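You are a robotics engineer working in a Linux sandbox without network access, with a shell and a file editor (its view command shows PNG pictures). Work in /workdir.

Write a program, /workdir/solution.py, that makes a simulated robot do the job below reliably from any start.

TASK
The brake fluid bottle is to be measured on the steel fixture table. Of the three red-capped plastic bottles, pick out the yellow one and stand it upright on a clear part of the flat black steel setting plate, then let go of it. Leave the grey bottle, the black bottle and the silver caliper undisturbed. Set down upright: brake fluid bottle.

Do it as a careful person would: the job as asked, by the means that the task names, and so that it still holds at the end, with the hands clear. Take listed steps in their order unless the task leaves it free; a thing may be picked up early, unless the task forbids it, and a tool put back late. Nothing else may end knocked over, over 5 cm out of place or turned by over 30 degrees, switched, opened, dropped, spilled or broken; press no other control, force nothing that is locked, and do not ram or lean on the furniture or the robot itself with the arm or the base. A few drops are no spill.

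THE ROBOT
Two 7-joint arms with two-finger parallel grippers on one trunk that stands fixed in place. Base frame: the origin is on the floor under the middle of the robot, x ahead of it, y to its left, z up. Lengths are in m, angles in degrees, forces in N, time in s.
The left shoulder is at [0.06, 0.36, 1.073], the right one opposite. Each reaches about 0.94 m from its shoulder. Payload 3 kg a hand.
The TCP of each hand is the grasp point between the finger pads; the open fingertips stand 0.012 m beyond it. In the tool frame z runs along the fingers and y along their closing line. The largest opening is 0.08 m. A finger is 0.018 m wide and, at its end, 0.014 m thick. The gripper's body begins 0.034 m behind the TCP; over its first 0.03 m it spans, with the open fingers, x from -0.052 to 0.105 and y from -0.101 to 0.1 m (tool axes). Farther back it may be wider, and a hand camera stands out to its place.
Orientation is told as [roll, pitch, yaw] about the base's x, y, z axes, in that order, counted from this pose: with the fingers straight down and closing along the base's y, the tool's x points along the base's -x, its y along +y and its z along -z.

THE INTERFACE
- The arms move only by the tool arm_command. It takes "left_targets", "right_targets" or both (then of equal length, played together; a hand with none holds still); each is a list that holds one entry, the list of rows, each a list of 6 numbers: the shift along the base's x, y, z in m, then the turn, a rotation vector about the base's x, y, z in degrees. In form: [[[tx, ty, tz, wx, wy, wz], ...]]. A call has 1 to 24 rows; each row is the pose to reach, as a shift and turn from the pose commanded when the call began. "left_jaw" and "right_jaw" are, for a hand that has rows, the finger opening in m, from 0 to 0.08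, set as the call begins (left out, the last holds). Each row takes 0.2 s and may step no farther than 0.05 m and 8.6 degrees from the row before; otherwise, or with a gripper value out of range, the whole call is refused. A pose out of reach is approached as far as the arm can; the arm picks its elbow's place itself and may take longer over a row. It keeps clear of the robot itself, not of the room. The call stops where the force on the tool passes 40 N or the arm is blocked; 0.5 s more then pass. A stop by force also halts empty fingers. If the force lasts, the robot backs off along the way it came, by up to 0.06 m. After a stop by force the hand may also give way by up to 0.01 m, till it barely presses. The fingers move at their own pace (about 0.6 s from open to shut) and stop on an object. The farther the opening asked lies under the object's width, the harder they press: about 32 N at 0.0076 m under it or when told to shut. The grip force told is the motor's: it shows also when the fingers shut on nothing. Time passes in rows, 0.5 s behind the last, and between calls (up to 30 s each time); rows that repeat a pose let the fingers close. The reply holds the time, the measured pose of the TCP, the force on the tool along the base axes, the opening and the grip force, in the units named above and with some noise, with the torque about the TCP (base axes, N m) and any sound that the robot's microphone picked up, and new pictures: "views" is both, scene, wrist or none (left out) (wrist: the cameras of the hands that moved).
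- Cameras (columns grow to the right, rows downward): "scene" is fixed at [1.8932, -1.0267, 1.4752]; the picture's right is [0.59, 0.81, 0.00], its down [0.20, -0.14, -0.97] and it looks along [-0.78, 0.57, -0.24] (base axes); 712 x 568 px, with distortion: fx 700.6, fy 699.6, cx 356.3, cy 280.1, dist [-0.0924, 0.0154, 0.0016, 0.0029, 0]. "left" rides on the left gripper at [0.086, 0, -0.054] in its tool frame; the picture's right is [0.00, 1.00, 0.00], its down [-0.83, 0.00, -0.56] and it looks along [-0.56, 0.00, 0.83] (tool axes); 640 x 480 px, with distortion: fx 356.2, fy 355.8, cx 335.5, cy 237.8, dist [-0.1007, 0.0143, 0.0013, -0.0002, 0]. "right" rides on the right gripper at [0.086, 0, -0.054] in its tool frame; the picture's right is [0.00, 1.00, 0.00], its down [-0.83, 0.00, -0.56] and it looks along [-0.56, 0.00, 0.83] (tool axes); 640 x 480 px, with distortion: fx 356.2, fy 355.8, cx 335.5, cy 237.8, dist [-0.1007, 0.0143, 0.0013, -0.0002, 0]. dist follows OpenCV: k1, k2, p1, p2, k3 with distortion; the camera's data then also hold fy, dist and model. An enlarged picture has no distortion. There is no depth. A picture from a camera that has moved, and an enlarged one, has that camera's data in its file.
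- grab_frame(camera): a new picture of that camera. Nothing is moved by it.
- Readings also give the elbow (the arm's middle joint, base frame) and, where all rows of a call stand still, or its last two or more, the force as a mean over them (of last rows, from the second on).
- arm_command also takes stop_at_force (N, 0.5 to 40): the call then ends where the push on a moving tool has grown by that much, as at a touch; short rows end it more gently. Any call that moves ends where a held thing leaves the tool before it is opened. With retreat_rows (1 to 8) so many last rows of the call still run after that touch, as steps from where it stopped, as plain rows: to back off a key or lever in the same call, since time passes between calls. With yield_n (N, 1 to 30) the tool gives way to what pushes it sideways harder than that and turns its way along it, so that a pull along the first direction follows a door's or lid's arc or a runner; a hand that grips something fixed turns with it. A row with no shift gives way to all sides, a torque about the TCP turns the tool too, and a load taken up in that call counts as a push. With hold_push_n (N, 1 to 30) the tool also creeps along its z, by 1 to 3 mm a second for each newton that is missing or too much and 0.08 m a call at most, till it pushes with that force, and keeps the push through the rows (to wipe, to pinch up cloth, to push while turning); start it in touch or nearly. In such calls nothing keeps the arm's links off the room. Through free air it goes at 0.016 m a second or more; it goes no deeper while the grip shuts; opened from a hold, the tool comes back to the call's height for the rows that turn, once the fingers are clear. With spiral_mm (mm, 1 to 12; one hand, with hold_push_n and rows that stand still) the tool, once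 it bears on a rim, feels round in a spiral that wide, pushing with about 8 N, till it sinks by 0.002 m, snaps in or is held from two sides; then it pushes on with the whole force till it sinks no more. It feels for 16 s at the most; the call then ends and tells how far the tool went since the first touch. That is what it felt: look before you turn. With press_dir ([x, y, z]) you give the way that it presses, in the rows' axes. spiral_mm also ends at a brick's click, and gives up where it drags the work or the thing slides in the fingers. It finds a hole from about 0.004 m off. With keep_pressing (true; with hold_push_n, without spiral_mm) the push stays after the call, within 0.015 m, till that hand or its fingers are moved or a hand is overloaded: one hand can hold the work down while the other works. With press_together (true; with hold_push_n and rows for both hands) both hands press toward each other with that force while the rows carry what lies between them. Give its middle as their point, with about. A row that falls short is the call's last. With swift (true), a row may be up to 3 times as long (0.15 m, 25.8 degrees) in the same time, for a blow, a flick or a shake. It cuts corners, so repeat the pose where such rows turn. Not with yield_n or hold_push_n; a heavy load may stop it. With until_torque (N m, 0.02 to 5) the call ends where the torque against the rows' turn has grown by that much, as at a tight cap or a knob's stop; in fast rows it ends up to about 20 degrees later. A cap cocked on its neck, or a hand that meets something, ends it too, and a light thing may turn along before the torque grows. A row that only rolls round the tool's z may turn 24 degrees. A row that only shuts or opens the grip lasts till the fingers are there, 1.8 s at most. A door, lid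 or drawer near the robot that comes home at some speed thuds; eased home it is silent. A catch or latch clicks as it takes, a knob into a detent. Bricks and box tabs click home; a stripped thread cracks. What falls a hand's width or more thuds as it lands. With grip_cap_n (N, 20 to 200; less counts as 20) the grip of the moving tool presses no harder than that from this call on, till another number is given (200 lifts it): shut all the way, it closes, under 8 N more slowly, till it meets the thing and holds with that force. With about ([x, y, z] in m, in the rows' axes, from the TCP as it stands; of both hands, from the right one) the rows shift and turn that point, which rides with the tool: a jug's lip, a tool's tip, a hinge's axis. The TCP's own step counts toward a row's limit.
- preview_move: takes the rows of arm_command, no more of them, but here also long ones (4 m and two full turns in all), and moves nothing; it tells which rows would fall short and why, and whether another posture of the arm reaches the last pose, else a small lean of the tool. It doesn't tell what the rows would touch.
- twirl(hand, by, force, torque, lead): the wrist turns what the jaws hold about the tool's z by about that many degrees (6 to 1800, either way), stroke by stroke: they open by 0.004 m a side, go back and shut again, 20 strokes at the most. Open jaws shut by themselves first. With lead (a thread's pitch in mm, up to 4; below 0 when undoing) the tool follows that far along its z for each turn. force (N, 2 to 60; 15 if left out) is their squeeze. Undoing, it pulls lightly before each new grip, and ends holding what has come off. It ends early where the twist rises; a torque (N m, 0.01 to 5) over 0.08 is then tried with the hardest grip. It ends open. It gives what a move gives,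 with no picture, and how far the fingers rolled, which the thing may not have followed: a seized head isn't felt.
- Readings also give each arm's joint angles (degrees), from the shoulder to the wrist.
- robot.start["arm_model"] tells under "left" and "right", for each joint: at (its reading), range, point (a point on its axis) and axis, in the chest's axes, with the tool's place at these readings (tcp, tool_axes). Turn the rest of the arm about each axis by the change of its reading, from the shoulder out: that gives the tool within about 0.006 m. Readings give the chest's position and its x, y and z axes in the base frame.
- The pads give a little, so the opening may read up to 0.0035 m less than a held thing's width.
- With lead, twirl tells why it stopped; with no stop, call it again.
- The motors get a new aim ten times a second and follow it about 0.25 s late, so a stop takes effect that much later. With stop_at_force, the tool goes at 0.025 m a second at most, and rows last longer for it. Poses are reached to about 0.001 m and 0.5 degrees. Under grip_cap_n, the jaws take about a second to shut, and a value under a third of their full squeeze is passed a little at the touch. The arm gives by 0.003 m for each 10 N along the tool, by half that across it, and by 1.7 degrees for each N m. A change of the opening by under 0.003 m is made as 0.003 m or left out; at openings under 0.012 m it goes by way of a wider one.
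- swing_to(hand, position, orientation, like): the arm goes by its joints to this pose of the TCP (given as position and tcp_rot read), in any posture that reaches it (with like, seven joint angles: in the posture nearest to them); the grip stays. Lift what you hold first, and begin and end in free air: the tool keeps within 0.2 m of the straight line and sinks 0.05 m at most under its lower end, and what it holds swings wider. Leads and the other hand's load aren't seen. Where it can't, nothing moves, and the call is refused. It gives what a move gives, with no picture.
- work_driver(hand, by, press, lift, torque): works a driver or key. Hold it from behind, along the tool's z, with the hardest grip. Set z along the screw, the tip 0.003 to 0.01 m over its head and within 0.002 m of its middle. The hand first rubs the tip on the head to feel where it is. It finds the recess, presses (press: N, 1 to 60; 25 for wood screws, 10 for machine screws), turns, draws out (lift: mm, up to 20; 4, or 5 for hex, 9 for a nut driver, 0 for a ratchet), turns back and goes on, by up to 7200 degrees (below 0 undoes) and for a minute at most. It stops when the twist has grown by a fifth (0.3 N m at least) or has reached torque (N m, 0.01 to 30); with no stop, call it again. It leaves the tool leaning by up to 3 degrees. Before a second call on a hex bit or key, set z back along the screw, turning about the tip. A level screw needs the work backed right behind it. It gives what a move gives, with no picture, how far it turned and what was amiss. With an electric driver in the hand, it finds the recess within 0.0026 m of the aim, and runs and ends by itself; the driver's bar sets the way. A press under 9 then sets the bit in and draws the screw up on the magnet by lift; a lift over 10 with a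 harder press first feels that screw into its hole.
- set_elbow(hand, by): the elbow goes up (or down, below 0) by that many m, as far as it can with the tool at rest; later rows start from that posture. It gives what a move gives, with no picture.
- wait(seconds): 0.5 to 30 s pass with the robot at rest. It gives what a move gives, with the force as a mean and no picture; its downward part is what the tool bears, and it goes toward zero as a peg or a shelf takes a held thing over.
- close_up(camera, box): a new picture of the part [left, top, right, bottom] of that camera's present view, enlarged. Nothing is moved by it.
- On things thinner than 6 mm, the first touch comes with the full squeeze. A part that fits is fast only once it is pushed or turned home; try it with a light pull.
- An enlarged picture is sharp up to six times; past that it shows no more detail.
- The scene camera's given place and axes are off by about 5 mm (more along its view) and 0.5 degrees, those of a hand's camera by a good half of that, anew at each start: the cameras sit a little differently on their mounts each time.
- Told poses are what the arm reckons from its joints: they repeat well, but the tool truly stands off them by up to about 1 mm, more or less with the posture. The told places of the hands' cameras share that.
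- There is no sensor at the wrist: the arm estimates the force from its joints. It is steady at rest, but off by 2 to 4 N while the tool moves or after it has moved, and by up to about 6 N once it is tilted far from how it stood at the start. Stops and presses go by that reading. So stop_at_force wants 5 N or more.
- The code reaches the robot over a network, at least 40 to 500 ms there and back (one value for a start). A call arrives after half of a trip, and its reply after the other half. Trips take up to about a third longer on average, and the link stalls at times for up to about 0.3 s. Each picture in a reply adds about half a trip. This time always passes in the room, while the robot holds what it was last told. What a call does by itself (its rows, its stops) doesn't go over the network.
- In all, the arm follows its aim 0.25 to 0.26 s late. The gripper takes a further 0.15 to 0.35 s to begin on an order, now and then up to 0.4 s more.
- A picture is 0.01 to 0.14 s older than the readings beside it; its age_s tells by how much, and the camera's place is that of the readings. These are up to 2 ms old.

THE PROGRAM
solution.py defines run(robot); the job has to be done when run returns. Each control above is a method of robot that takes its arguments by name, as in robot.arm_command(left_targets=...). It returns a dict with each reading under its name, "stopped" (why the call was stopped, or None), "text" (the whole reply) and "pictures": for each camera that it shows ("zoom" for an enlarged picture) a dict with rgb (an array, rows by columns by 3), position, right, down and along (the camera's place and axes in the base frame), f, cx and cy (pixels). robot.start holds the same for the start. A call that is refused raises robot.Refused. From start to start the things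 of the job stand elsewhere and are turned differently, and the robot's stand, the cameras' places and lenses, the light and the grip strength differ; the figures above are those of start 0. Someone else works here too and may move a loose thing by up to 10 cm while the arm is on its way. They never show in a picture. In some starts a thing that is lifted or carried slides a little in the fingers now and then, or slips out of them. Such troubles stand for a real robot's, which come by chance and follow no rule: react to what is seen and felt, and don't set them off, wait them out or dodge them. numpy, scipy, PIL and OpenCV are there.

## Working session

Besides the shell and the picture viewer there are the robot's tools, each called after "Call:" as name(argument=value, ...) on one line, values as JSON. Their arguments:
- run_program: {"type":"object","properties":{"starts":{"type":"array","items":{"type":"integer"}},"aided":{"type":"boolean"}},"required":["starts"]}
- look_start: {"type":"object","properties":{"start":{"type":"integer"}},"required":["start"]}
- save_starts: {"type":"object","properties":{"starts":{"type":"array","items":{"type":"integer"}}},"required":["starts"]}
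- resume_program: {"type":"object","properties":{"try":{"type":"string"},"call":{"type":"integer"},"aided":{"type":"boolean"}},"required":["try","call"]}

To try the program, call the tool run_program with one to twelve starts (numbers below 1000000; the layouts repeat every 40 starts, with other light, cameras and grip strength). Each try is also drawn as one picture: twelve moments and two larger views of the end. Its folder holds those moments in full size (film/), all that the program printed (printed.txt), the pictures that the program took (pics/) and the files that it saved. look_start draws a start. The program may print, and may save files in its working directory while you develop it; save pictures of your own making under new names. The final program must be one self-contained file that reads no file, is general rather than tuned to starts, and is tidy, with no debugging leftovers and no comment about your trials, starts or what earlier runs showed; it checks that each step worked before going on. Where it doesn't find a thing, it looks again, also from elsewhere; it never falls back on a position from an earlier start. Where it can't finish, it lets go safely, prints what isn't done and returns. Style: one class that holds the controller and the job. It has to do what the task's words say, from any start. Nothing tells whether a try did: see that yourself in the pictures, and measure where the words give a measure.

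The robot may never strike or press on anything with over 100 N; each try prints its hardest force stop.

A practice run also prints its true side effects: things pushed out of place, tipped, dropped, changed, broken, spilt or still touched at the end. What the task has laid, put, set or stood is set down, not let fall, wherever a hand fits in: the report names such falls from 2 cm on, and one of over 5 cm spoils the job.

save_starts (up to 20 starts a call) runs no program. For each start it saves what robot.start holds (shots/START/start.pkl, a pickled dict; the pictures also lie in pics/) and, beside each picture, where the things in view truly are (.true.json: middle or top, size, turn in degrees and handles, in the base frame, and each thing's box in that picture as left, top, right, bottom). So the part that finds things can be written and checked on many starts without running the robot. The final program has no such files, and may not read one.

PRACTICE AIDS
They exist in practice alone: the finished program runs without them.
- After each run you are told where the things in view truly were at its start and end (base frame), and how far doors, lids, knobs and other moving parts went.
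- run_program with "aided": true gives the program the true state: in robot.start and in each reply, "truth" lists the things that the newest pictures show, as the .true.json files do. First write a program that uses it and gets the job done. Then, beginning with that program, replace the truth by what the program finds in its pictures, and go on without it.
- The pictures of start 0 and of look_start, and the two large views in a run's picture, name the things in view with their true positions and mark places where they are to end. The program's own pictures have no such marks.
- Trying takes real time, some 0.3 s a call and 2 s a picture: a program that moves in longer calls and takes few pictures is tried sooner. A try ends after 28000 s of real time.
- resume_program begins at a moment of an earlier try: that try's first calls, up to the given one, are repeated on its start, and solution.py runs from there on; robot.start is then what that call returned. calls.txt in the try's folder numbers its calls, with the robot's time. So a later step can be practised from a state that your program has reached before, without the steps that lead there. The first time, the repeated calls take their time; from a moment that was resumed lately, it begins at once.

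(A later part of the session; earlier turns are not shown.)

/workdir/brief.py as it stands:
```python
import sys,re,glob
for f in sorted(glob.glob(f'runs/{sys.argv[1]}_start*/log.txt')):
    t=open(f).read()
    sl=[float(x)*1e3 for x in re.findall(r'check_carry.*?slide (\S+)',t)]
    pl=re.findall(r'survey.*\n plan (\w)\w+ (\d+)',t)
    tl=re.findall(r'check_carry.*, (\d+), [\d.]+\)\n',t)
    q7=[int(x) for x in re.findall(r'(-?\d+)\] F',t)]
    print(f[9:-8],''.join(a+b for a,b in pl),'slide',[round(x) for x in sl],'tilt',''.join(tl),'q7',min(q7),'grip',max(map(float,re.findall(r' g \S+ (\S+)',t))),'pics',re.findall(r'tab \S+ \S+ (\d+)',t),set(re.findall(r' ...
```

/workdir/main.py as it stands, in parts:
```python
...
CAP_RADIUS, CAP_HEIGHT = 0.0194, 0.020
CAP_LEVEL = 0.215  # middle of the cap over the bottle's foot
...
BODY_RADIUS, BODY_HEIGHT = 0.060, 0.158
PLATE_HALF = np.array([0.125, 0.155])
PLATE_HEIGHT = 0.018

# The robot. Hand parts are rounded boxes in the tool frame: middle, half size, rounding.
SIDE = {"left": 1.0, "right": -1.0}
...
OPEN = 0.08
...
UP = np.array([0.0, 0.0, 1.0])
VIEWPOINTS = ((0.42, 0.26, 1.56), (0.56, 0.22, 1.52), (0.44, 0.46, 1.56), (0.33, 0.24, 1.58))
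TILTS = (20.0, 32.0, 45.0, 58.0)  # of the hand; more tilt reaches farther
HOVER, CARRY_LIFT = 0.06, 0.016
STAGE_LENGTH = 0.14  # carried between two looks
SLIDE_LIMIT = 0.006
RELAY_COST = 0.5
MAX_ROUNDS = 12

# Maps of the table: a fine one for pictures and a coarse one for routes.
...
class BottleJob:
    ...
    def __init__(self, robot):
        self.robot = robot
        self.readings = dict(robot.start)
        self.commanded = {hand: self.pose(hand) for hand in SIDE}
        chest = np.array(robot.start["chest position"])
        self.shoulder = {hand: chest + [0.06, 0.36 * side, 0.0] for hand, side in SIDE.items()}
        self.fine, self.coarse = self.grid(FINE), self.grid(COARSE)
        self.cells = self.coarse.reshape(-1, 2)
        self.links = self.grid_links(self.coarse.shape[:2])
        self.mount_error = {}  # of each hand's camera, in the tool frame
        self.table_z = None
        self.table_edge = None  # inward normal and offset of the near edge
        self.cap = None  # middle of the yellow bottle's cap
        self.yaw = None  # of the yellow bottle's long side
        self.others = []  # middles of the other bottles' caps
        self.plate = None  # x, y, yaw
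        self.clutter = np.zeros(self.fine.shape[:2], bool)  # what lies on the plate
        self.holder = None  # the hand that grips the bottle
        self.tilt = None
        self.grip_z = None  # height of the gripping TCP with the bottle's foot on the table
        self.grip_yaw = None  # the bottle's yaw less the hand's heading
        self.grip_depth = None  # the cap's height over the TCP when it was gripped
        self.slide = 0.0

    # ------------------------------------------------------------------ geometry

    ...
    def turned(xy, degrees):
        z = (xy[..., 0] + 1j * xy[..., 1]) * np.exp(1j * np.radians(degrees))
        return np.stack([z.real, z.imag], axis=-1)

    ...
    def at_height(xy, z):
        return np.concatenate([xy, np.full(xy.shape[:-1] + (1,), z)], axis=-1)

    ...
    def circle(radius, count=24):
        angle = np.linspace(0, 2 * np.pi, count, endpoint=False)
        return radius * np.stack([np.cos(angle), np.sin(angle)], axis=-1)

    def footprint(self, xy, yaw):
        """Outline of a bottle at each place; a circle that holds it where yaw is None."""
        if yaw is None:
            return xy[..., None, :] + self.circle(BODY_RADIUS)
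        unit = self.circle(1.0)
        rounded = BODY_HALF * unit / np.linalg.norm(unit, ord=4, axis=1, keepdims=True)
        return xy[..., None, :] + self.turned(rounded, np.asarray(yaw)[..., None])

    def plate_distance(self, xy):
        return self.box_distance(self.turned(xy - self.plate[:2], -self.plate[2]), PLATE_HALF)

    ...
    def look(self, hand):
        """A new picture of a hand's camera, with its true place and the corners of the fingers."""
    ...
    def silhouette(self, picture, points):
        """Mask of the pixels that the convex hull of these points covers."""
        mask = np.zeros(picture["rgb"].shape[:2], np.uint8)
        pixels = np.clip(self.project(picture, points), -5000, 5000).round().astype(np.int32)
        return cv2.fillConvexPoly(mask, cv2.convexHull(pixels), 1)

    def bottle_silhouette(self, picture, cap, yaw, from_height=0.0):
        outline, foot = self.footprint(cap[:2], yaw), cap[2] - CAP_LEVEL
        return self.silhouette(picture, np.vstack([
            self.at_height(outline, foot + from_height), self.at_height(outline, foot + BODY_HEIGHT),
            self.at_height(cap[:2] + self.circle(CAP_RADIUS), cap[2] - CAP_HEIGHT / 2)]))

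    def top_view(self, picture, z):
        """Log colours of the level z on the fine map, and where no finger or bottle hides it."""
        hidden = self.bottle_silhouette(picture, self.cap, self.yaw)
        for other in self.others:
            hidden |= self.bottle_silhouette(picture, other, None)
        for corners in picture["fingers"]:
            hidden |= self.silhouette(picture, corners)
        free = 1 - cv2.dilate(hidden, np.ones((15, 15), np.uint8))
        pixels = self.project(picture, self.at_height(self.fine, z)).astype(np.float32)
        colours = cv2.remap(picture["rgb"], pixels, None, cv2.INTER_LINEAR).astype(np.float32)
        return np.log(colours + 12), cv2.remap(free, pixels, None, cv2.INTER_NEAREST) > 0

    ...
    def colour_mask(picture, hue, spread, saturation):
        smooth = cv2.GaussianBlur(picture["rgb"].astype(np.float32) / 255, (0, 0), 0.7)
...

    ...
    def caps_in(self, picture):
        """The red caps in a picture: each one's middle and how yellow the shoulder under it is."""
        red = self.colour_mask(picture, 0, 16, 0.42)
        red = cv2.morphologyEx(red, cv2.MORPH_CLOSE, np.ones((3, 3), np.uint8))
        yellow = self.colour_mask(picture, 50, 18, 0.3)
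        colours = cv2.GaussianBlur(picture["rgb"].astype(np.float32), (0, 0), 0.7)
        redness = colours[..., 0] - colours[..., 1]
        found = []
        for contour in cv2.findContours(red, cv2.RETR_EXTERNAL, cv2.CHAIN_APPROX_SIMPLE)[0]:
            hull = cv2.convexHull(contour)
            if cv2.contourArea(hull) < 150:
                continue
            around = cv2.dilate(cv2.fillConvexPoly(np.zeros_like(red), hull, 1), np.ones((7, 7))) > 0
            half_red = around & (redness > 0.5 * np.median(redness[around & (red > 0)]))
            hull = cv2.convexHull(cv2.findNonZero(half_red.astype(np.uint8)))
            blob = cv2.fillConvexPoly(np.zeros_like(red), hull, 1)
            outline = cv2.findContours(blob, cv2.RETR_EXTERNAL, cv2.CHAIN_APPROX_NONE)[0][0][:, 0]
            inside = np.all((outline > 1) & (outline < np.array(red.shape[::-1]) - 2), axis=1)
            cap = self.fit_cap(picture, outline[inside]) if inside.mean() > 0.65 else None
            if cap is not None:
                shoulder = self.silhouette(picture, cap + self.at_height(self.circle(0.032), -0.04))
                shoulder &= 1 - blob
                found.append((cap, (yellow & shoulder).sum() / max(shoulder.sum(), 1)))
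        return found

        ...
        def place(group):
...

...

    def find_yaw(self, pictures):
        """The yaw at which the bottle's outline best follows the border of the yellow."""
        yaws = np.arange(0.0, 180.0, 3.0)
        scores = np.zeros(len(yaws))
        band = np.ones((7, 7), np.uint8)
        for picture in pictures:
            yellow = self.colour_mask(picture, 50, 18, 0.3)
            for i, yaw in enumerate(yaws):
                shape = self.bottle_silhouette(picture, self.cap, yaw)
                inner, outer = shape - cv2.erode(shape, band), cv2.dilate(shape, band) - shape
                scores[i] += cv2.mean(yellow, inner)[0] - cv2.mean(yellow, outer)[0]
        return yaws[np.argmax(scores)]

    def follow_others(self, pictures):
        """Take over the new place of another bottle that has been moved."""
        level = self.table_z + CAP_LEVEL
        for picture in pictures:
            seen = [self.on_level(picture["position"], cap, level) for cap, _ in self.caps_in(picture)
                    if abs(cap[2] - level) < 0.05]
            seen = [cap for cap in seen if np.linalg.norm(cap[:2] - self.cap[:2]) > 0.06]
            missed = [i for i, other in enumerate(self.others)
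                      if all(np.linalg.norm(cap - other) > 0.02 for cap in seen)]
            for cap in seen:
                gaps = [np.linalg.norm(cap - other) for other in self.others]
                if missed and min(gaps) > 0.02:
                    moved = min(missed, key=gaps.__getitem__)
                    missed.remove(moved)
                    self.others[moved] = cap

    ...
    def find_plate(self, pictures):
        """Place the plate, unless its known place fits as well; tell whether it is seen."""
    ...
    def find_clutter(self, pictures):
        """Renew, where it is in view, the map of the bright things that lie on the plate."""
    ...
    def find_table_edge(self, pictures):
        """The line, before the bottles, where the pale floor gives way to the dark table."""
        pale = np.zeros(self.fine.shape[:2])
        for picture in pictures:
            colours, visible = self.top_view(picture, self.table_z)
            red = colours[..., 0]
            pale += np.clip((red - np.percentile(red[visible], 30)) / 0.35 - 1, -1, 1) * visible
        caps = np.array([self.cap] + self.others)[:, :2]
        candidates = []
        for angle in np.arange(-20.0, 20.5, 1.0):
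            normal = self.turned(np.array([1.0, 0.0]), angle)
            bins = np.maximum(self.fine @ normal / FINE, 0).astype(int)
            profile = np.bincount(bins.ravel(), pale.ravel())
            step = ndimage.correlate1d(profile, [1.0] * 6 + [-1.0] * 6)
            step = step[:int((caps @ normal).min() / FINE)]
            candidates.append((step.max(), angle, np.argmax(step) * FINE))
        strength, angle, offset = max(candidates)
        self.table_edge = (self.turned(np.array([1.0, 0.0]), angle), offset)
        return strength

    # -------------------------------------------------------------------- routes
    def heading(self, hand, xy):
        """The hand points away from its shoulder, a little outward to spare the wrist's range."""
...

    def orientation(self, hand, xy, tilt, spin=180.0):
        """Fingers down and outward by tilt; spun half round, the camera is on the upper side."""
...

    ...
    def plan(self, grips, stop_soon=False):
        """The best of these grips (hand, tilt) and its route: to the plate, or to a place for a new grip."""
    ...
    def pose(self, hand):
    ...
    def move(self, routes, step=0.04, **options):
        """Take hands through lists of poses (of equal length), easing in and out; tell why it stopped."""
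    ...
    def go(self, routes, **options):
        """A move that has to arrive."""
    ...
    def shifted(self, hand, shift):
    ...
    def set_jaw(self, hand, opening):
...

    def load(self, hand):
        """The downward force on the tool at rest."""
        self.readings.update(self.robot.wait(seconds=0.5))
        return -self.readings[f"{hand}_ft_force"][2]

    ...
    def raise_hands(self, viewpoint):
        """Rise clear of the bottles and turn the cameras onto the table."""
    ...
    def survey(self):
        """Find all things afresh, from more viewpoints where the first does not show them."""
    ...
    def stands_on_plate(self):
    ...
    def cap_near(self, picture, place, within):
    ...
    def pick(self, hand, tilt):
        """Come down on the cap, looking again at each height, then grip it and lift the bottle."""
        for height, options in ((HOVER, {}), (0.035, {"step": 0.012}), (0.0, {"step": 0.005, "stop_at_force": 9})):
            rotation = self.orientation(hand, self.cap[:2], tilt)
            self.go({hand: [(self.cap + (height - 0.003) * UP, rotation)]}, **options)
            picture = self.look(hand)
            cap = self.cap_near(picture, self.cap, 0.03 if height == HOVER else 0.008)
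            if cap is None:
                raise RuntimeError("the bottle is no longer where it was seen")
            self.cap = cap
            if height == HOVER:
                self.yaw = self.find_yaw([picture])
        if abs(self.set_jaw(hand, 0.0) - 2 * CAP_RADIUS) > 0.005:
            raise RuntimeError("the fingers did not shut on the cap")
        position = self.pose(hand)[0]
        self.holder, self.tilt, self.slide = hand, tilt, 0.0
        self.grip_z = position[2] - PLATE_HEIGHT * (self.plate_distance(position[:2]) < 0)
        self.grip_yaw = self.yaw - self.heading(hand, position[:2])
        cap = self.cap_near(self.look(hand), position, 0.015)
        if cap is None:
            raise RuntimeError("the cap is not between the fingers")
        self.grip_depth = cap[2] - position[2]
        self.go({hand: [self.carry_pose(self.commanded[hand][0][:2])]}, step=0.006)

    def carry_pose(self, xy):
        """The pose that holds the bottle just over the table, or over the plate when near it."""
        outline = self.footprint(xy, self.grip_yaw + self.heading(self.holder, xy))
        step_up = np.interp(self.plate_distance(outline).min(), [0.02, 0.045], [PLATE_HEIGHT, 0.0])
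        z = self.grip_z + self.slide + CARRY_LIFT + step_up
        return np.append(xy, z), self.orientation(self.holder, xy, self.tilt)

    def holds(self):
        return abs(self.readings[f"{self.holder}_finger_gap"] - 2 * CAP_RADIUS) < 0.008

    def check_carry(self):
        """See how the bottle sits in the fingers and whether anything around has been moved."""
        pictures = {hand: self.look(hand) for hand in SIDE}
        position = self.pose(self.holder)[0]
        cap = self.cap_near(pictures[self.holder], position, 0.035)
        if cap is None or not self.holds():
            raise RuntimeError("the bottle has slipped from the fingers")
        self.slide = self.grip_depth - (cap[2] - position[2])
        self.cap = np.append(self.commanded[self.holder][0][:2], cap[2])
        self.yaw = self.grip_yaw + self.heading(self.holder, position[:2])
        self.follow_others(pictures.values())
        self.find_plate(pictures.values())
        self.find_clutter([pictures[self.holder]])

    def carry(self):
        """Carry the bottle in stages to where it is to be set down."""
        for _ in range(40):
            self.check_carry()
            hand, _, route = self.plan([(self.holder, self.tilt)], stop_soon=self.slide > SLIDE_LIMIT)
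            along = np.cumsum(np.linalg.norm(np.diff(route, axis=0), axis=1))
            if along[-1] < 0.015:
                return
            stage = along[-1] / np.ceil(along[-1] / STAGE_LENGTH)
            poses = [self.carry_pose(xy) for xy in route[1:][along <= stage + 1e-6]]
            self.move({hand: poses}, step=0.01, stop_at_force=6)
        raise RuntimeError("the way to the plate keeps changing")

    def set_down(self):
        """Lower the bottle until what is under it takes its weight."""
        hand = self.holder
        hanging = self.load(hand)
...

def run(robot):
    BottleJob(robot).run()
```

```bash
cd /workdir && python - <<'E'
s=open('main.py').read()
def rep(a,b):
    global s
    assert s.count(a)==1,(s.count(a),a)
    s=s.replace(a,b)
def between(a,b,new):
    global s
    i=s.index(a); j=s.index(b,i)
    s=s[:i]+new+s[j:]

rep("""SLIDE_LIMIT = 0.006
RELAY_COST = 0.5
MAX_ROUNDS = 12
""","""SLIDE_LIMIT = 0.006  # a bottle that has slid farther in the fingers is gripped anew
LEAN_LIMIT = 0.025  # a bottle whose foot trails farther behind its cap is righted
RELAY_COST = 0.5
MAX_ROUNDS, MAX_STAGES, MAX_REPEATS = 16, 40, 4
""")
rep("""        self.slide = 0.0

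""","""        self.slide = 0.0  # how far the cap has sunk in the fingers since then
        self.trail = []  # the hand's poses since then, one list for each stage

""")
between("    def bottle_silhouette","    def top_view",'''    def bottle_silhouette(self, picture, cap, yaw, lag=(0.0, 0.0, 0.0)):
        """Mask of a bottle; lag is the level shift of its foot from under its cap."""
        outline = self.footprint(np.zeros(2), yaw)
        points = np.vstack([self.at_height(outline, -CAP_LEVEL),
                            self.at_height(outline, BODY_HEIGHT - CAP_LEVEL),
                            self.at_height(self.circle(CAP_RADIUS), -CAP_HEIGHT / 2)])
        lean = Rotation.from_rotvec(np.cross(lag, UP) / CAP_LEVEL)
        return self.silhouette(picture, cap + lean.apply(points))

''')
between("    def find_yaw","    def follow_others",'''    def best_stance(self, pictures, stances):
        """The stance (yaw, lag) in which the bottle's outline best follows the border of the yellow."""
        scores = np.zeros(len(stances))
        band = np.ones((7, 7), np.uint8)
        for picture in pictures:
            yellow = self.colour_mask(picture, *YELLOW)
            for i, stance in enumerate(stances):
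                shape = self.bottle_silhouette(picture, self.cap, *stance)
                inner, outer = shape - cv2.erode(shape, band), cv2.dilate(shape, band) - shape
                scores[i] += cv2.mean(yellow, inner)[0] - cv2.mean(yellow, outer)[0]
        return stances[np.argmax(scores)]

    def find_yaw(self, pictures):
        return self.best_stance(pictures, [(yaw, np.zeros(3)) for yaw in np.arange(0.0, 180.0, 3.0)])[0]

    def find_lag(self, pictures, came_from):
        """How far the bottle's foot has stayed behind on its way from that place."""
        lags = np.linspace(0, 1, 15)[:, None] * (came_from - self.cap) * [1, 1, 0]
        return self.best_stance(pictures, [(self.yaw, lag) for lag in lags])[1]

''')
rep("self.colour_mask(picture, 0, 16, 0.42)","self.colour_mask(picture, *RED)")
rep("self.colour_mask(picture, 50, 18, 0.3)","self.colour_mask(picture, *YELLOW)")
rep("""PLATE_HEIGHT = 0.018
""","""PLATE_HEIGHT = 0.018
RED, YELLOW = (0, 16, 0.42), (50, 18, 0.3)  # hue and its spread (degrees), least saturation
""")
rep("""        strength, angle, offset = max(candidates)
        self.table_edge = (self.turned(np.array([1.0, 0.0]), angle), offset)
        return strength
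""","""        _, angle, offset = max(candidates)
        self.table_edge = (self.turned(np.array([1.0, 0.0]), angle), offset)
""")
between("        position = self.pose(hand)[0]\n        self.holder, self.tilt","    def carry_pose",'''        position = self.pose(hand)[0]
        self.holder, self.tilt, self.slide = hand, tilt, 0.0
        self.grip_z = position[2] - PLATE_HEIGHT * (self.plate_distance(position[:2]) < 0)
        self.grip_yaw = self.yaw - self.heading(hand, position[:2])
        cap = self.cap_near(self.look(hand), position, 0.015)
        if cap is None:
            raise RuntimeError("the cap is not between the fingers")
        self.grip_depth = cap[2] - position[2]
        lifted = self.carry_pose(self.commanded[hand][0][:2])
        self.trail = [[self.commanded[hand], lifted]]
        self.go({hand: [lifted]}, step=0.006)

    def gap_to_plate(self, xy):
        """From the plate to the foot of the bottle, were it held over this place."""
        return self.plate_distance(self.footprint(xy, self.grip_yaw + self.heading(self.holder, xy))).min()

''')
between("    def carry_pose","\n\ndef run(robot)",'''    def carry_pose(self, xy):
        """The pose that holds the bottle just over the table, or over the plate when near it."""
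        step_up = np.interp(self.gap_to_plate(xy), [0.02, 0.045], [PLATE_HEIGHT, 0.0])
        z = self.grip_z + self.slide + CARRY_LIFT + step_up
        return np.append(xy, z), self.orientation(self.holder, xy, self.tilt)

    def holds(self):
        return abs(self.readings[f"{self.holder}_finger_gap"] - 2 * CAP_RADIUS) < 0.012

    def check_grip(self, pictures):
        """See where the bottle is and how far it has slid in the fingers."""
        position = self.pose(self.holder)[0]
        cap = self.cap_near(pictures[self.holder], position, 0.04)
        if cap is None or not self.holds():
            raise RuntimeError("the bottle has slipped from the fingers")
        self.cap = cap
        self.slide = self.grip_depth - (cap[2] - position[2])
        self.yaw = self.grip_yaw + self.heading(self.holder, position[:2])

    def check_carry(self):
        """Right the bottle if it has slid down and drags, and see whether anything has been moved."""
        came_from = self.cap
        for _ in range(3):
            self.rest()
            pictures = {hand: self.look(hand) for hand in SIDE}
            self.check_grip(pictures)
            lag = self.find_lag(pictures.values(), came_from)
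            if self.slide < SLIDE_LIMIT or np.linalg.norm(lag) < LEAN_LIMIT:
                break
            self.go(self.shifted(self.holder, lag), step=0.006)
        self.cap[:2] = self.commanded[self.holder][0][:2]
        self.follow_others(pictures.values())
        self.find_plate(pictures.values())
        self.find_clutter([pictures[self.holder]])

    def carry(self):
        """Carry the bottle to where it is to be set down, in stages that end early at a change of load."""
        for _ in range(MAX_STAGES):
            self.check_carry()
            slid = self.slide > SLIDE_LIMIT
            hand, _, route = self.plan([(self.holder, self.tilt)], stop_soon=slid)
            along = np.cumsum(np.linalg.norm(np.diff(route, axis=0), axis=1))
            if along[-1] < 0.015:
                if slid:
                    print(f"The bottle has slid {self.slide * 1000:.0f} mm in the fingers; setting it down.")
                return
            stage = along[-1] / np.ceil(along[-1] / STAGE_LENGTH)
            poses = [self.commanded[hand]] + [self.carry_pose(xy) for xy in route[1:][along <= stage + 1e-6]]
            self.move({hand: poses}, step=0.01, stop_at_force=5)
            reached = np.argmin([np.linalg.norm(position - self.pose(hand)[0]) for position, _ in poses])
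            self.trail.append(poses[:reached + 1])
        raise RuntimeError("the bottle makes no headway")

    def over_rim(self):
        xy = self.commanded[self.holder][0][:2]
        return self.gap_to_plate(xy) < 0 and self.plate_distance(xy) > -0.02

    def set_down(self):
        """Lower the bottle; tell whether what is under it has taken its weight."""
        hand = self.holder
        hanging = self.load(hand)
        for _ in range(4):
            depth = self.commanded[hand][0][2] - (self.grip_z - 0.006)
            self.move(self.shifted(hand, -depth * UP), step=0.0025, stop_at_force=6)
            touch = self.pose(hand)[0][2]
            self.move(self.shifted(hand, -0.003 * UP))
            relief = hanging - self.load(hand)
            if not self.holds() or relief > 5 or touch - self.pose(hand)[0][2] < 0.001:
                return True
        return False

    def let_go(self):
        """Set down what is held, here or else farther back along its way, and open the fingers."""
        while self.trail and self.holds() and (self.over_rim() or not self.set_down()):
            self.go({self.holder: self.trail.pop()[::-1]}, step=0.006)
        self.holder, self.trail = None, []
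        for hand in SIDE:
            if self.readings[f"{hand}_finger_gap"] < OPEN - 0.005 and self.set_jaw(hand, OPEN) < OPEN - 0.005:
                raise RuntimeError(f"the {hand} fingers did not open")

    def run(self):
        troubles = ["the rounds are used up"]
        for rounds_left in range(MAX_ROUNDS, -1, -1):
            try:
                self.let_go()
                self.survey()
                if self.stands_on_plate():
                    print("Done: the brake fluid bottle stands upright on a clear part of the plate.")
                    return
                if rounds_left:
                    hand, tilt, _ = self.plan([(hand, tilt) for hand in SIDE for tilt in TILTS])
                    self.pick(hand, tilt)
                    self.carry()
            except (RuntimeError, self.robot.Refused) as error:
                troubles.append(str(error))
                if troubles.count(troubles[-1]) > MAX_REPEATS:
                    break
                print(f"Starting over: {error}")
        try:
            self.let_go()
            self.raise_hands(VIEWPOINTS[0])
        except (RuntimeError, self.robot.Refused) as error:
            print(f"The hands are not clear: {error}")
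        print(f"Not done: the brake fluid bottle is not known to stand on the plate ({troubles[-1]}).")
''')
rep('''    def load(self, hand):
        """The downward force on the tool at rest."""
        self.readings.update(self.robot.wait(seconds=0.5))
''','''    def rest(self):
        self.readings.update(self.robot.wait(seconds=0.5))

    def load(self, hand):
        """The downward force on the tool at rest."""
        self.rest()
''')
open('main.py','w').write(s)
E
cat main.py devtail.py > solution.py; python -c "import solution"; awk 'length>115' main.py
```

```text
(no output)
```

Call:
run_program(starts=[46,6,11,17,19,56,57,59,80,81,82,83], aided=true)

```text
start 46: the program ran to its end; ended at 258 s after 148 calls; force stops 0; side effects: none; picture: runs/008_start46/film.png
truly, at the start (base frame, m): brake fluid bottle middle [0.778, 0.359, 1.011], turned -153.0 degrees; steel setting plate middle [0.767, -0.381, 0.909], turned -4.0 degrees; lid middle [0.7, 0.041, 1.115], turned 0.0 degrees; lid middle [0.7, -0.099, 1.115], turned 0.0 degrees; lid middle [0.778, 0.359, 1.115], turned -153.0 degrees; motor oil bottle middle [0.7, 0.041, 1.011], turned 0.0 degrees; motor oil bottle middle [0.7, -0.099, 1.011], turned 0.0 degrees; caliper slide middle [0.751, -0.447, 0.923], slid to 0.0 (shut 0.0, open 0.14); vernier caliper middle [0.853, -0.4, 0.92], turned 29.0 degrees
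truly, at the end (base frame, m): brake fluid bottle middle [0.761, -0.31, 1.029], turned 150.0 degrees; steel setting plate middle [0.767, -0.381, 0.909], turned -4.0 degrees
truly, parts that move: caliper slide slides from 0 (shut) to 140 (open) mm: 0 at the start, 0 to 0 on the way, 0 at the end
The bottle has slid 15 mm in the fingers; setting it down.
Starting over: the bottle has slipped from the fingers
Starting over: the bottle has slipped from the fingers
Done: the brake fluid bottle stands upright on a clear part of the plate.

start 6: the program ran to its end; ended at 160 s after 76 calls; force stops 0; side effects: none; picture: runs/008_start6/film.png
truly, at the start (base frame, m): brake fluid bottle middle [0.778, 0.359, 1.011], turned -153.0 degrees; steel setting plate middle [0.767, -0.381, 0.909], turned -4.0 degrees; lid middle [0.7, -0.099, 1.115], turned 0.0 degrees; lid middle [0.7, 0.041, 1.115], turned 0.0 degrees; lid middle [0.778, 0.359, 1.115], turned -153.0 degrees; motor oil bottle middle [0.7, -0.099, 1.011], turned 0.0 degrees; motor oil bottle middle [0.7, 0.041, 1.011], turned 0.0 degrees
truly, at the end (base frame, m): brake fluid bottle middle [0.75, -0.311, 1.029], turned 151.0 degrees; steel setting plate middle [0.767, -0.381, 0.909], turned -4.0 degrees
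truly, parts that move: caliper slide slides from 0 (shut) to 140 (open) mm: 0 at the start, 0 to 0 on the way, 0 at the end
Done: the brake fluid bottle stands upright on a clear part of the plate.

start 11: the program ran to its end; ended at 190 s after 96 calls; force stops 0; side effects: none; picture: runs/008_start11/film.png
truly, at the start (base frame, m): brake fluid bottle middle [0.791, 0.298, 1.011], turned -146.0 degrees; steel setting plate middle [0.767, -0.271, 0.909], turned -4.0 degrees; lid middle [0.7, 0.152, 1.115], turned 0.0 degrees; lid middle [0.7, 0.012, 1.115], turned 0.0 degrees; caliper slide middle [0.751, -0.337, 0.923], slid to 0.0 (shut 0.0, open 0.14); lid middle [0.791, 0.298, 1.115], turned -146.0 degrees; vernier caliper middle [0.853, -0.29, 0.92], turned 29.0 degrees; motor oil bottle middle [0.7, 0.152, 1.011], turned 0.0 degrees; motor oil bottle middle [0.7, 0.012, 1.011], turned 0.0 degrees
truly, at the end (base frame, m): brake fluid bottle middle [0.768, -0.202, 1.029], turned 160.0 degrees; steel setting plate middle [0.767, -0.271, 0.909], turned -4.0 degrees
truly, parts that move: caliper slide slides from 0 (shut) to 140 (open) mm: 0 at the start, 0 to 0 on the way, 0 at the end
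The bottle has slid 16 mm in the fingers; setting it down.
Done: the brake fluid bottle stands upright on a clear part of the plate.

start 17: the program ran to its end; ended at 93 s after 44 calls; force stops 0; side effects: none; picture: runs/008_start17/film.png
truly, at the start (base frame, m): brake fluid bottle middle [0.809, 0.294, 1.011], turned 135.0 degrees; steel setting plate middle [0.717, -0.244, 0.909], turned -4.0 degrees; caliper slide middle [0.701, -0.31, 0.923], slid to 0.0 (shut 0.0, open 0.14); lid middle [0.65, 0.039, 1.115], turned 0.0 degrees; vernier caliper middle [0.803, -0.263, 0.92], turned 29.0 degrees; motor oil bottle middle [0.65, 0.039, 1.011], turned 0.0 degrees; lid middle [0.65, 0.179, 1.115], turned 0.0 degrees
truly, at the end (base frame, m): brake fluid bottle middle [0.669, -0.189, 1.029], turned 95.0 degrees; steel setting plate middle [0.717, -0.244, 0.909], turned -4.0 degrees
truly, parts that move: caliper slide slides from 0 (shut) to 140 (open) mm: 0 at the start, 0 to 0 on the way, 0 at the end; fixture power switch turns from 0 (shut) to 90 (open) degrees: 0 at the start, 0 to 0 on the way, 0 at the end; fixture test button slides from 0 (shut) to 5 (open) mm: -0 at the start, -0 to -0 on the way, -0 at the end
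Done: the brake fluid bottle stands upright on a clear part of the plate.

start 19: the program ran to its end; ended at 277 s after 136 calls; force stops 0; side effects: none; picture: runs/008_start19/film.png
truly, at the start (base frame, m): brake fluid bottle middle [0.81, 0.168, 1.011], turned -119.0 degrees; steel setting plate middle [0.817, -0.52, 0.909], turned -4.0 degrees; lid middle [0.75, -0.098, 1.115], turned 0.0 degrees; lid middle [0.81, 0.168, 1.115], turned -119.0 degrees; lid middle [0.75, -0.238, 1.115], turned 0.0 degrees; motor oil bottle middle [0.75, -0.098, 1.011], turned 0.0 degrees; motor oil bottle middle [0.75, -0.238, 1.011], turned 0.0 degrees
truly, at the end (base frame, m): brake fluid bottle middle [0.816, -0.448, 1.029], turned -169.0 degrees; steel setting plate middle [0.817, -0.52, 0.909], turned -4.0 degrees
truly, parts that move: caliper slide slides from 0 (shut) to 140 (open) mm: 0 at the start, 0 to 0 on the way, 0 at the end
The bottle has slid 19 mm in the fingers; setting it down.
Starting over: the bottle has slipped from the fingers
Starting over: the bottle has slipped from the fingers
Done: the brake fluid bottle stands upright on a clear part of the plate.

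start 56: the program ran to its end; ended at 135 s after 76 calls; force stops 0; side effects: none; picture: runs/008_start56/film.png
truly, at the start (base frame, m): brake fluid bottle middle [0.636, 0.458, 1.011], turned 62.0 degrees; steel setting plate middle [0.657, -0.323, 0.909], turned -4.0 degrees; lid middle [0.59, 0.1, 1.115], turned 0.0 degrees; lid middle [0.59, -0.04, 1.115], turned 0.0 degrees; lid middle [0.636, 0.458, 1.115], turned 62.0 degrees; motor oil bottle middle [0.59, 0.1, 1.011], turned 0.0 degrees; motor oil bottle middle [0.59, -0.04, 1.011], turned 0.0 degrees; vernier caliper middle [0.743, -0.342, 0.92], turned 29.0 degrees; caliper slide middle [0.641, -0.389, 0.923], slid to 0.0 (shut 0.0, open 0.14)
truly, at the end (base frame, m): brake fluid bottle middle [0.647, -0.247, 1.029], turned 11.0 degrees; steel setting plate middle [0.657, -0.323, 0.909], turned -4.0 degrees
truly, parts that move: caliper slide slides from 0 (shut) to 140 (open) mm: 0 at the start, 0 to 0 on the way, 0 at the end
The bottle has slid 19 mm in the fingers; setting it down.
Done: the brake fluid bottle stands upright on a clear part of the plate.

start 57: the program ran to its end; ended at 78 s after 40 calls; force stops 0; side effects: none; picture: runs/008_start57/film.png
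truly, at the start (base frame, m): brake fluid bottle middle [0.809, 0.294, 1.011], turned 135.0 degrees; steel setting plate middle [0.717, -0.244, 0.909], turned -4.0 degrees; lid middle [0.65, 0.179, 1.115], turned 0.0 degrees; motor oil bottle middle [0.65, 0.179, 1.011], turned 0.0 degrees; lid middle [0.65, 0.039, 1.115], turned 0.0 degrees; lid middle [0.809, 0.294, 1.115], turned 135.0 degrees; motor oil bottle middle [0.65, 0.039, 1.011], turned 0.0 degrees; caliper slide middle [0.701, -0.31, 0.923], slid to 0.0 (shut 0.0, open 0.14); vernier caliper middle [0.803, -0.263, 0.92], turned 29.0 degrees
truly, at the end (base frame, m): brake fluid bottle middle [0.683, -0.191, 1.029], turned 95.0 degrees; steel setting plate middle [0.717, -0.244, 0.909], turned -4.0 degrees
truly, parts that move: caliper slide slides from 0 (shut) to 140 (open) mm: 0 at the start, 0 to 0 on the way, 0 at the end; fixture power switch turns from 0 (shut) to 90 (open) degrees: 0 at the start, 0 to 0 on the way, 0 at the end; fixture test button slides from 0 (shut) to 5 (open) mm: -0 at the start, -0 to -0 on the way, -0 at the end
Done: the brake fluid bottle stands upright on a clear part of the plate.

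start 59: the program ran to its end; ended at 154 s after 76 calls; force stops 0; side effects: none; picture: runs/008_start59/film.png
truly, at the start (base frame, m): brake fluid bottle middle [0.81, 0.168, 1.011], turned -119.0 degrees; steel setting plate middle [0.817, -0.52, 0.909], turned -4.0 degrees; lid middle [0.75, -0.098, 1.115], turned 0.0 degrees; lid middle [0.81, 0.168, 1.115], turned -119.0 degrees; motor oil bottle middle [0.75, -0.098, 1.011], turned 0.0 degrees; lid middle [0.75, -0.238, 1.115], turned 0.0 degrees; motor oil bottle middle [0.75, -0.238, 1.011], turned 0.0 degrees
truly, at the end (base frame, m): brake fluid bottle middle [0.813, -0.45, 1.029], turned -169.0 degrees; steel setting plate middle [0.817, -0.52, 0.909], turned -4.0 degrees
truly, parts that move: caliper slide slides from 0 (shut) to 140 (open) mm: 0 at the start, 0 to 0 on the way, 0 at the end
Done: the brake fluid bottle stands upright on a clear part of the plate.

start 80: the program ran to its end; ended at 97 s after 48 calls; force stops 0; side effects: none; picture: runs/008_start80/film.png
truly, at the start (base frame, m): brake fluid bottle middle [0.631, 0.34, 1.011], turned 45.0 degrees; steel setting plate middle [0.659, -0.323, 0.909], turned -4.0 degrees; lid middle [0.591, 0.1, 1.115], turned 0.0 degrees; lid middle [0.631, 0.34, 1.115], turned 45.0 degrees; lid middle [0.591, -0.04, 1.115], turned 0.0 degrees; motor oil bottle middle [0.591, 0.1, 1.011], turned 0.0 degrees; motor oil bottle middle [0.591, -0.04, 1.011], turned 0.0 degrees; vernier caliper middle [0.745, -0.342, 0.92], turned 29.0 degrees; caliper slide middle [0.643, -0.389, 0.923], slid to 0.0 (shut 0.0, open 0.14)
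truly, at the end (base frame, m): brake fluid bottle middle [0.63, -0.241, 1.029], turned 2.0 degrees; steel setting plate middle [0.659, -0.323, 0.909], turned -4.0 degrees
truly, parts that move: caliper slide slides from 0 (shut) to 140 (open) mm: 0 at the start, 0 to 0 on the way, 0 at the end
Done: the brake fluid bottle stands upright on a clear part of the plate.

start 81: the program ran to its end; ended at 155 s after 72 calls; force stops 0; side effects: none; picture: runs/008_start81/film.png
truly, at the start (base frame, m): brake fluid bottle middle [0.894, 0.177, 1.011], turned -163.0 degrees; steel setting plate middle [0.767, -0.504, 0.909], turned -4.0 degrees; lid middle [0.7, -0.222, 1.115], turned 0.0 degrees; motor oil bottle middle [0.7, -0.222, 1.011], turned 0.0 degrees; lid middle [0.7, -0.082, 1.115], turned 0.0 degrees; motor oil bottle middle [0.7, -0.082, 1.011], turned 0.0 degrees
truly, at the end (base frame, m): brake fluid bottle middle [0.751, -0.435, 1.029], turned 158.0 degrees; steel setting plate middle [0.767, -0.504, 0.909], turned -4.0 degrees
truly, parts that move: fixture power switch turns from 0 (shut) to 90 (open) degrees: 0 at the start, 0 to 0 on the way, 0 at the end; arbor press lever turns from 0 (shut) to 85 (open) degrees: -0 at the start, -0 to -0 on the way, -0 at the end; caliper slide slides from 0 (shut) to 140 (open) mm: 0 at the start, 0 to 0 on the way, 0 at the end
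Done: the brake fluid bottle stands upright on a clear part of the plate.

start 82: the program ran to its end; ended at 90 s after 44 calls; force stops 0; side effects: none; picture: runs/008_start82/film.png
truly, at the start (base frame, m): brake fluid bottle middle [0.744, 0.37, 1.011], turned 55.0 degrees; steel setting plate middle [0.767, -0.235, 0.909], turned -4.0 degrees; lid middle [0.7, 0.048, 1.115], turned 0.0 degrees; motor oil bottle middle [0.7, 0.048, 1.011], turned 0.0 degrees; caliper slide middle [0.751, -0.301, 0.923], slid to 0.0 (shut 0.0, open 0.14); vernier caliper middle [0.853, -0.254, 0.92], turned 29.0 degrees; lid middle [0.7, 0.188, 1.115], turned 0.0 degrees
truly, at the end (base frame, m): brake fluid bottle middle [0.762, -0.169, 1.029], turned 22.0 degrees; steel setting plate middle [0.767, -0.235, 0.909], turned -4.0 degrees
truly, parts that move: caliper slide slides from 0 (shut) to 140 (open) mm: 0 at the start, 0 to 0 on the way, 0 at the end; fixture power switch turns from 0 (shut) to 90 (open) degrees: 0 at the start, 0 to 0 on the way, 0 at the end; arbor press lever turns from 0 (shut) to 85 (open) degrees: -0 at the start, -0 to -0 on the way, -0 at the end
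Done: the brake fluid bottle stands upright on a clear part of the plate.

start 83: the program ran to its end; ended at 82 s after 44 calls; force stops 0; side effects: none; picture: runs/008_start83/film.png
truly, at the start (base frame, m): brake fluid bottle middle [0.805, 0.285, 1.011], turned -16.0 degrees; steel setting plate middle [0.655, -0.273, 0.909], turned -4.0 degrees; lid middle [0.588, 0.15, 1.115], turned 0.0 degrees; lid middle [0.588, 0.01, 1.115], turned 0.0 degrees; motor oil bottle middle [0.588, 0.15, 1.011], turned 0.0 degrees; motor oil bottle middle [0.588, 0.01, 1.011], turned 0.0 degrees; lid middle [0.805, 0.285, 1.115], turned -16.0 degrees; caliper slide middle [0.639, -0.339, 0.923], slid to 0.0 (shut 0.0, open 0.14); vernier caliper middle [0.741, -0.292, 0.92], turned 29.0 degrees
truly, at the end (base frame, m): brake fluid bottle middle [0.631, -0.209, 1.029], turned -59.0 degrees; steel setting plate middle [0.655, -0.273, 0.909], turned -4.0 degrees
truly, parts that move: caliper slide slides from 0 (shut) to 140 (open) mm: 0 at the start, 0 to 0 on the way, 0 at the end
Done: the brake fluid bottle stands upright on a clear part of the plate.
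```

```bash
cd /workdir && python brief.py 008; for s in 46 11 19 56; do echo == $s; sed -e 's/plate \[.*clut//' -e 's/\[[-0-9, ]*\] F/F/' -e 's/(.* hand): //' runs/008_start$s/log.txt | grep -E -B3 -A9 'RAISED|check_carry.*slide 0.0[12]' | cut -c1-140; done
```

```text
start11 l20l20r32 slide [0, 16, 0, 0, 0, 0, 0, 0, 0, 0, 0] tilt 12010001122 q7 -181 grip 40.8 pics ['2', '12', '24', '42'] 
start17 l32 slide [0, 0, 0, 1, 0, 1] tilt 000110 q7 -171 grip 22.5 pics ['2', '20'] 
start19 l20l20r20r20r20 slide [19, 0, 2, 3, -1, 0, 0, 1, 1, 2, 2] tilt 0000010011111 q7 -181 grip 31.7 pics ['2', '10', '22', '30', '38', '58'] {'RAISED the bottle has slipped from the fingers ([0.664, 0.07, 1.012], -127.0, 1, 0.9)', 'RAISED the bottle has slipped from the fingers ([0.662, 0.072, 1.011], -128.0, 0, 0.9)'}
start46 l20l20r20r20r20 slide [0, 15, 0, 0, 1, -1, -1, 0, 0, 0, 0, 0, 0, -1] tilt 0100110010000000 q7 -181 grip 22.7 pics ['2', '12', '24', '32', '44', '64'] {'RAISED the bottle has slipped from the fingers ([0.549, 0.072, 1.012], -173.0, 1, 0.9)', 'RAISED the bottle has slipped from the fingers ([0.603, 0.198, 1.012], -169.0, 1, 0.9)'}
start56 l45l45 slide [0, 19, 0, 0, 0, 1, 1, 1, 1, 1] tilt 0400001111 q7 -169 grip 40.4 pics ['2', '12', '34'] 
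start57 l32 slide [0, 0, 0, 0, 0] tilt 01221 q7 -178 grip 44.6 pics ['2', '18'] 
start59 l20r20 slide [0, 1, 1, 0, 0, 0, 1, 2, 1, 1] tilt 0000122111 q7 -182 grip 22.3 pics ['2', '14', '34'] 
start6 l20r20 slide [1, 0, 2, 0, 0, 0, 1, 2, 2, 1] tilt 0000000000 q7 -182 grip 21.3 pics ['2', '14', '34'] 
start80 l32 slide [0, 1, 1, 0, 1, 1, 1] tilt 0000000 q7 -178 grip 37.3 pics ['2', '22'] 
start81 l45r45 slide [0, 1, 0, 0, 0, 0, 0, 0, 0] tilt 000011111 q7 -178 grip 23.4 pics ['2', '14', '32'] 
start82 l45 slide [0, 0, 0, 1, 0, 1] tilt 000000 q7 -169 grip 24.4 pics ['2', '20'] 
start83 l32 slide [0, 0, 0, 0, 0, 0] tilt 000001 q7 -181 grip 37.4 pics ['2', '20'] 
== 46
 plan left 20.0 [0.61, 0.18] {'stop_soon': np.False_}
   mv l 31.1 14 [0.7511, 0.33, 1.1274] F [-0.2, -2.5, 1.5] g 0.0442 0.9 stopped in row 7 the force on the tool changed by as much as was ask
   wait -0.2 3.6
check_carry cap [0.751, 0.33, 1.115] 21.607 slide 0.015  995 ([0.75, 0.328, 1.012], -155.0, 1, 0.9)
 plan left 20.0 [0.751, 0.33] {'stop_soon': np.True_}
   wait 1.0 3.6
   mv l 37.4 11 [0.7501, 0.3298, 1.1272] F [1.7, 0.0, 0.9] g 0.0388 21.5 stopped in row 4 the force on the tool changed by as much as was as
   mv l 38.6 3 [0.7503, 0.3295, 1.1272] F [1.5, -1.7, 4.5] g 0.0388 22.1  
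   wait 4.4 4.5
   mv l 42.5 5 [0.7504, 0.3295, 1.1271] F [1.3, 0.3, -0.7] g 0.0796 0.1  
   mv l 46.5 17 [0.4201, 0.2607, 1.5597] F [1.1, 0.9, -3.7] g 0.0796 0.1  
   mv r 46.5 17 [0.4198, -0.2603, 1.5598] F [1.6, -0.8, 3.2] g 0.0799 0.0  
survey cap [0.758, 0.33, 1.113] 24.0 slide 0.015  994 tab 0.898 0.486 12 ([0.751, 0.327, 1.012], -155.0, 0, 0.9)
--
   mv r 114.3 5 [0.6029, 0.1961, 1.1326] F [0.8, -0.4, 3.7] g 0.0384 21.8  
pick cap [0.604, 0.196, 1.115] 12.0 slide 0.0  962 ([0.604, 0.196, 1.011], -168.0, 0, 0.9)
   wait -1.7 5.2
check_carry RAISED the bottle has slipped from the fingers ([0.603, 0.198, 1.012], -169.0, 1, 0.9)
   wait -1.6 5.1
   mv r 118.7 11 [0.6029, 0.1958, 1.1325] F [-0.6, 1.4, -2.1] g 0.0384 21.5 stopped in row 5 the force on the tool changed by as much as was
   mv r 120.0 3 [0.6033, 0.1953, 1.1327] F [0.8, 1.2, 2.4] g 0.0384 21.7  
   wait -1.4 2.4
   mv r 124.7 5 [0.6031, 0.1962, 1.1328] F [-0.8, 0.5, 1.7] g 0.0799 0.0  
   mv l 129.2 19 [0.4198, 0.2601, 1.5599] F [0.7, 0.0, -0.9] g 0.0799 0.1  
   mv r 129.2 19 [0.4209, -0.2605, 1.5595] F [2.2, 0.9, 1.1] g 0.0799 0.1  
survey cap [0.608, 0.201, 1.112] 12.0 slide 0.0  951 tab 0.898 0.486 32 ([0.603, 0.198, 1.011], -169.0, 0, 0.9)
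 plan right 20.0 [0.76, -0.31] 
--
 plan right 20.0 [0.76, -0.31] {'stop_soon': np.False_}
   mv r 161.2 14 [0.5498, 0.0707, 1.1291] F [-0.5, -0.6, 2.2] g 0.0435 0.0 stopped in row 8 the force on the tool changed by as much as was 
   wait -2.4 2.4
check_carry RAISED the bottle has slipped from the fingers ([0.549, 0.072, 1.012], -173.0, 1, 0.9)
   wait -2.5 2.6
   mv r 165.6 12 [0.5494, 0.0708, 1.1289] F [1.8, 1.7, 2.2] g 0.0384 22.2 stopped in row 4 the force on the tool changed by as much as was a
   mv r 167.0 3 [0.5494, 0.0707, 1.1289] F [1.4, 1.2, 6.1] g 0.0384 22.3  
   wait -2.7 6.2
   mv r 170.8 5 [0.5494, 0.071, 1.1289] F [2.1, 0.5, 0.9] g 0.0796 0.0  
   mv l 174.9 17 [0.4197, 0.2601, 1.5599] F [-0.7, 0.6, -1.0] g 0.0799 0.1  
   mv r 174.9 17 [0.4204, -0.2611, 1.5602] F [2.4, 0.5, 2.2] g 0.0796 0.1  
survey cap [0.554, 0.075, 1.111] 6.0 slide -0.001  956 tab 0.898 0.486 44 ([0.549, 0.073, 1.011], -173.0, 0, 0.9)
 plan right 20.0 [0.76, -0.31] 
== 11
 plan left 20.0 [0.59, 0.26] {'stop_soon': np.False_}
   mv l 32.0 13 [0.7731, 0.3135, 1.1295] F [-3.6, 1.9, 1.1] g 0.0438 0.6 stopped in row 5 the force on the tool changed by as much as was as
   wait 3.4 0.6
check_carry cap [0.773, 0.314, 1.117] 31.143 slide 0.016  991 ([0.777, 0.317, 1.012], -146.0, 2, 0.9)
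 plan left 20.0 [0.773, 0.314] {'stop_soon': np.True_}
   wait 3.2 0.5
   mv l 39.0 12 [0.7728, 0.3147, 1.1291] F [-2.1, 0.5, 0.4] g 0.0384 39.2 stopped in row 4 the force on the tool changed by as much as was a
   mv l 40.4 3 [0.7729, 0.3135, 1.1289] F [-2.1, 0.8, 4.1] g 0.0384 40.0  
   wait 3.7 0.5
   mv l 44.4 5 [0.7731, 0.3134, 1.1288] F [-1.3, 0.3, -1.7] g 0.0797 0.1  
   mv l 48.6 17 [0.4202, 0.2583, 1.5601] F [1.2, -0.7, 1.0] g 0.0797 0.2  
   mv r 48.6 17 [0.4202, -0.2604, 1.5595] F [0.5, 1.4, 0.3] g 0.08 0.1  
survey cap [0.776, 0.321, 1.113] 33.0 slide 0.016  996 tab 0.9 0.48 12 ([0.775, 0.32, 1.011], -146.0, 0, 0.9)
== 19
   mv l 27.6 5 [0.8093, 0.1661, 1.1323] F [-0.5, 0.2, 1.6] g 0.04 0.1  
pick cap [0.81, 0.167, 1.115] 57.0 slide 0.0  1104 ([0.81, 0.167, 1.012], -119.0, 0, 0.9)
   wait 2.7 0.0
check_carry cap [0.81, 0.167, 1.115] 56.94 slide 0.019  1104 ([0.809, 0.167, 1.011], -119.0, 0, 0.9)
 plan left 20.0 [0.81, 0.167] {'stop_soon': np.True_}
   wait 2.8 0.0
   mv l 35.3 11 [0.8094, 0.1661, 1.1321] F [0.2, -0.6, -3.1] g 0.0387 28.4 stopped in row 4 the force on the tool changed by as much as was 
   mv l 36.8 3 [0.8093, 0.1662, 1.1321] F [-0.4, -1.5, 0.7] g 0.0387 28.3  
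   wait 2.5 -0.1
   mv l 41.7 5 [0.8091, 0.1664, 1.132] F [-1.0, 1.1, 0.5] g 0.08 0.1  
   mv l 46.2 18 [0.4204, 0.2607, 1.5597] F [1.0, 1.3, -2.0] g 0.08 0.0  
   mv r 46.2 18 [0.4199, -0.2597, 1.5598] F [-0.7, -2.2, -0.1] g 0.08 0.0  
survey cap [0.813, 0.167, 1.114] 63.0 slide 0.019  1103 tab 0.899 0.51 10 ([0.809, 0.167, 1.011], -119.0, 0, 0.9)
--
   mv r 123.4 5 [0.6624, 0.0716, 1.1283] F [-0.2, -2.9, -0.4] g 0.0384 31.1  
pick cap [0.662, 0.072, 1.115] 51.0 slide 0.0  1099 ([0.661, 0.072, 1.011], -128.0, 0, 0.9)
   wait -2.5 -0.4
check_carry RAISED the bottle has slipped from the fingers ([0.662, 0.072, 1.011], -128.0, 0, 0.9)
   wait -2.5 -0.4
   mv r 129.1 11 [0.6622, 0.0716, 1.1283] F [0.3, -2.5, -0.3] g 0.0382 31.2 stopped in row 5 the force on the tool changed by as much as was
   mv r 130.6 3 [0.6621, 0.0716, 1.1283] F [0.8, -2.0, 4.2] g 0.0382 31.0  
   wait -2.6 4.1
   mv r 134.7 5 [0.6622, 0.0716, 1.1282] F [-0.3, -2.3, -0.6] g 0.08 0.0  
   mv l 139.2 18 [0.4194, 0.2593, 1.5604] F [1.0, 1.1, -1.6] g 0.0793 0.0  
   mv r 139.2 18 [0.4195, -0.2601, 1.56] F [-1.4, -0.5, -0.8] g 0.08 0.0  
survey cap [0.665, 0.071, 1.114] 51.0 slide 0.0  1105 tab 0.899 0.51 30 ([0.662, 0.072, 1.011], -128.0, 0, 0.9)
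 plan right 20.0 [0.82, -0.45] 
--
   mv r 158.7 5 [0.6628, 0.0715, 1.1325] F [0.8, -3.2, 3.0] g 0.0384 30.5  
pick cap [0.663, 0.072, 1.115] 51.0 slide 0.0  1105 ([0.662, 0.072, 1.012], -128.0, 0, 0.9)
   wait 0.4 3.7
check_carry RAISED the bottle has slipped from the fingers ([0.664, 0.07, 1.012], -127.0, 1, 0.9)
   wait 0.3 3.6
   mv r 164.3 11 [0.6632, 0.0716, 1.1325] F [0.2, -2.2, -0.3] g 0.0384 31.6 stopped in row 4 the force on the tool changed by as much as was
   mv r 165.8 3 [0.6624, 0.0712, 1.1324] F [1.1, -2.4, 4.5] g 0.0384 31.2  
   wait 0.3 4.7
   mv r 170.0 5 [0.6625, 0.071, 1.1324] F [0.8, -0.8, 0.4] g 0.0796 0.0  
   mv l 174.5 18 [0.4194, 0.2594, 1.5603] F [1.3, 1.2, 0.3] g 0.0793 0.1  
   mv r 174.5 18 [0.419, -0.2599, 1.5599] F [0.8, -1.3, -1.1] g 0.0796 0.0  
survey cap [0.669, 0.067, 1.115] 54.0 slide 0.0  1105 tab 0.899 0.51 38 ([0.666, 0.068, 1.012], -127.0, 0, 0.9)
 plan right 20.0 [0.81, -0.46] 
== 56
 plan left 45.0 [0.65, -0.25] {'stop_soon': np.False_}
   mv l 27.1 15 [0.6425, 0.4527, 1.1278] F [0.3, -1.1, 1.6] g 0.0468 1.0 stopped in row 3 the force on the tool changed by as much as was as
   wait 4.3 0.4
check_carry cap [0.642, 0.453, 1.112] 59.457 slide 0.019  988 ([0.641, 0.447, 1.013], 65.0, 4, 0.899)
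 plan left 45.0 [0.642, 0.453] {'stop_soon': np.True_}
   wait 4.2 0.4
   mv l 32.8 12 [0.6418, 0.4524, 1.1279] F [-1.4, -2.0, 2.2] g 0.0386 40.1 stopped in row 4 the force on the tool changed by as much as was 
   mv l 34.0 3 [0.6415, 0.4525, 1.1279] F [-1.8, -2.6, 7.6] g 0.0386 40.0  
   wait 7.3 0.4
   mv l 37.7 5 [0.6415, 0.4527, 1.1278] F [-2.3, -0.7, 0.9] g 0.0799 0.1  
   mv l 41.5 16 [0.4206, 0.2604, 1.5592] F [0.2, 0.5, 0.5] g 0.0799 0.1  
   mv r 41.5 16 [0.42, -0.2599, 1.5601] F [2.5, -0.2, 0.1] g 0.0799 0.1  
survey cap [0.645, 0.441, 1.116] 63.0 slide 0.019  975 tab 0.901 0.48 12 ([0.646, 0.442, 1.012], 64.0, 0, 0.9)
```

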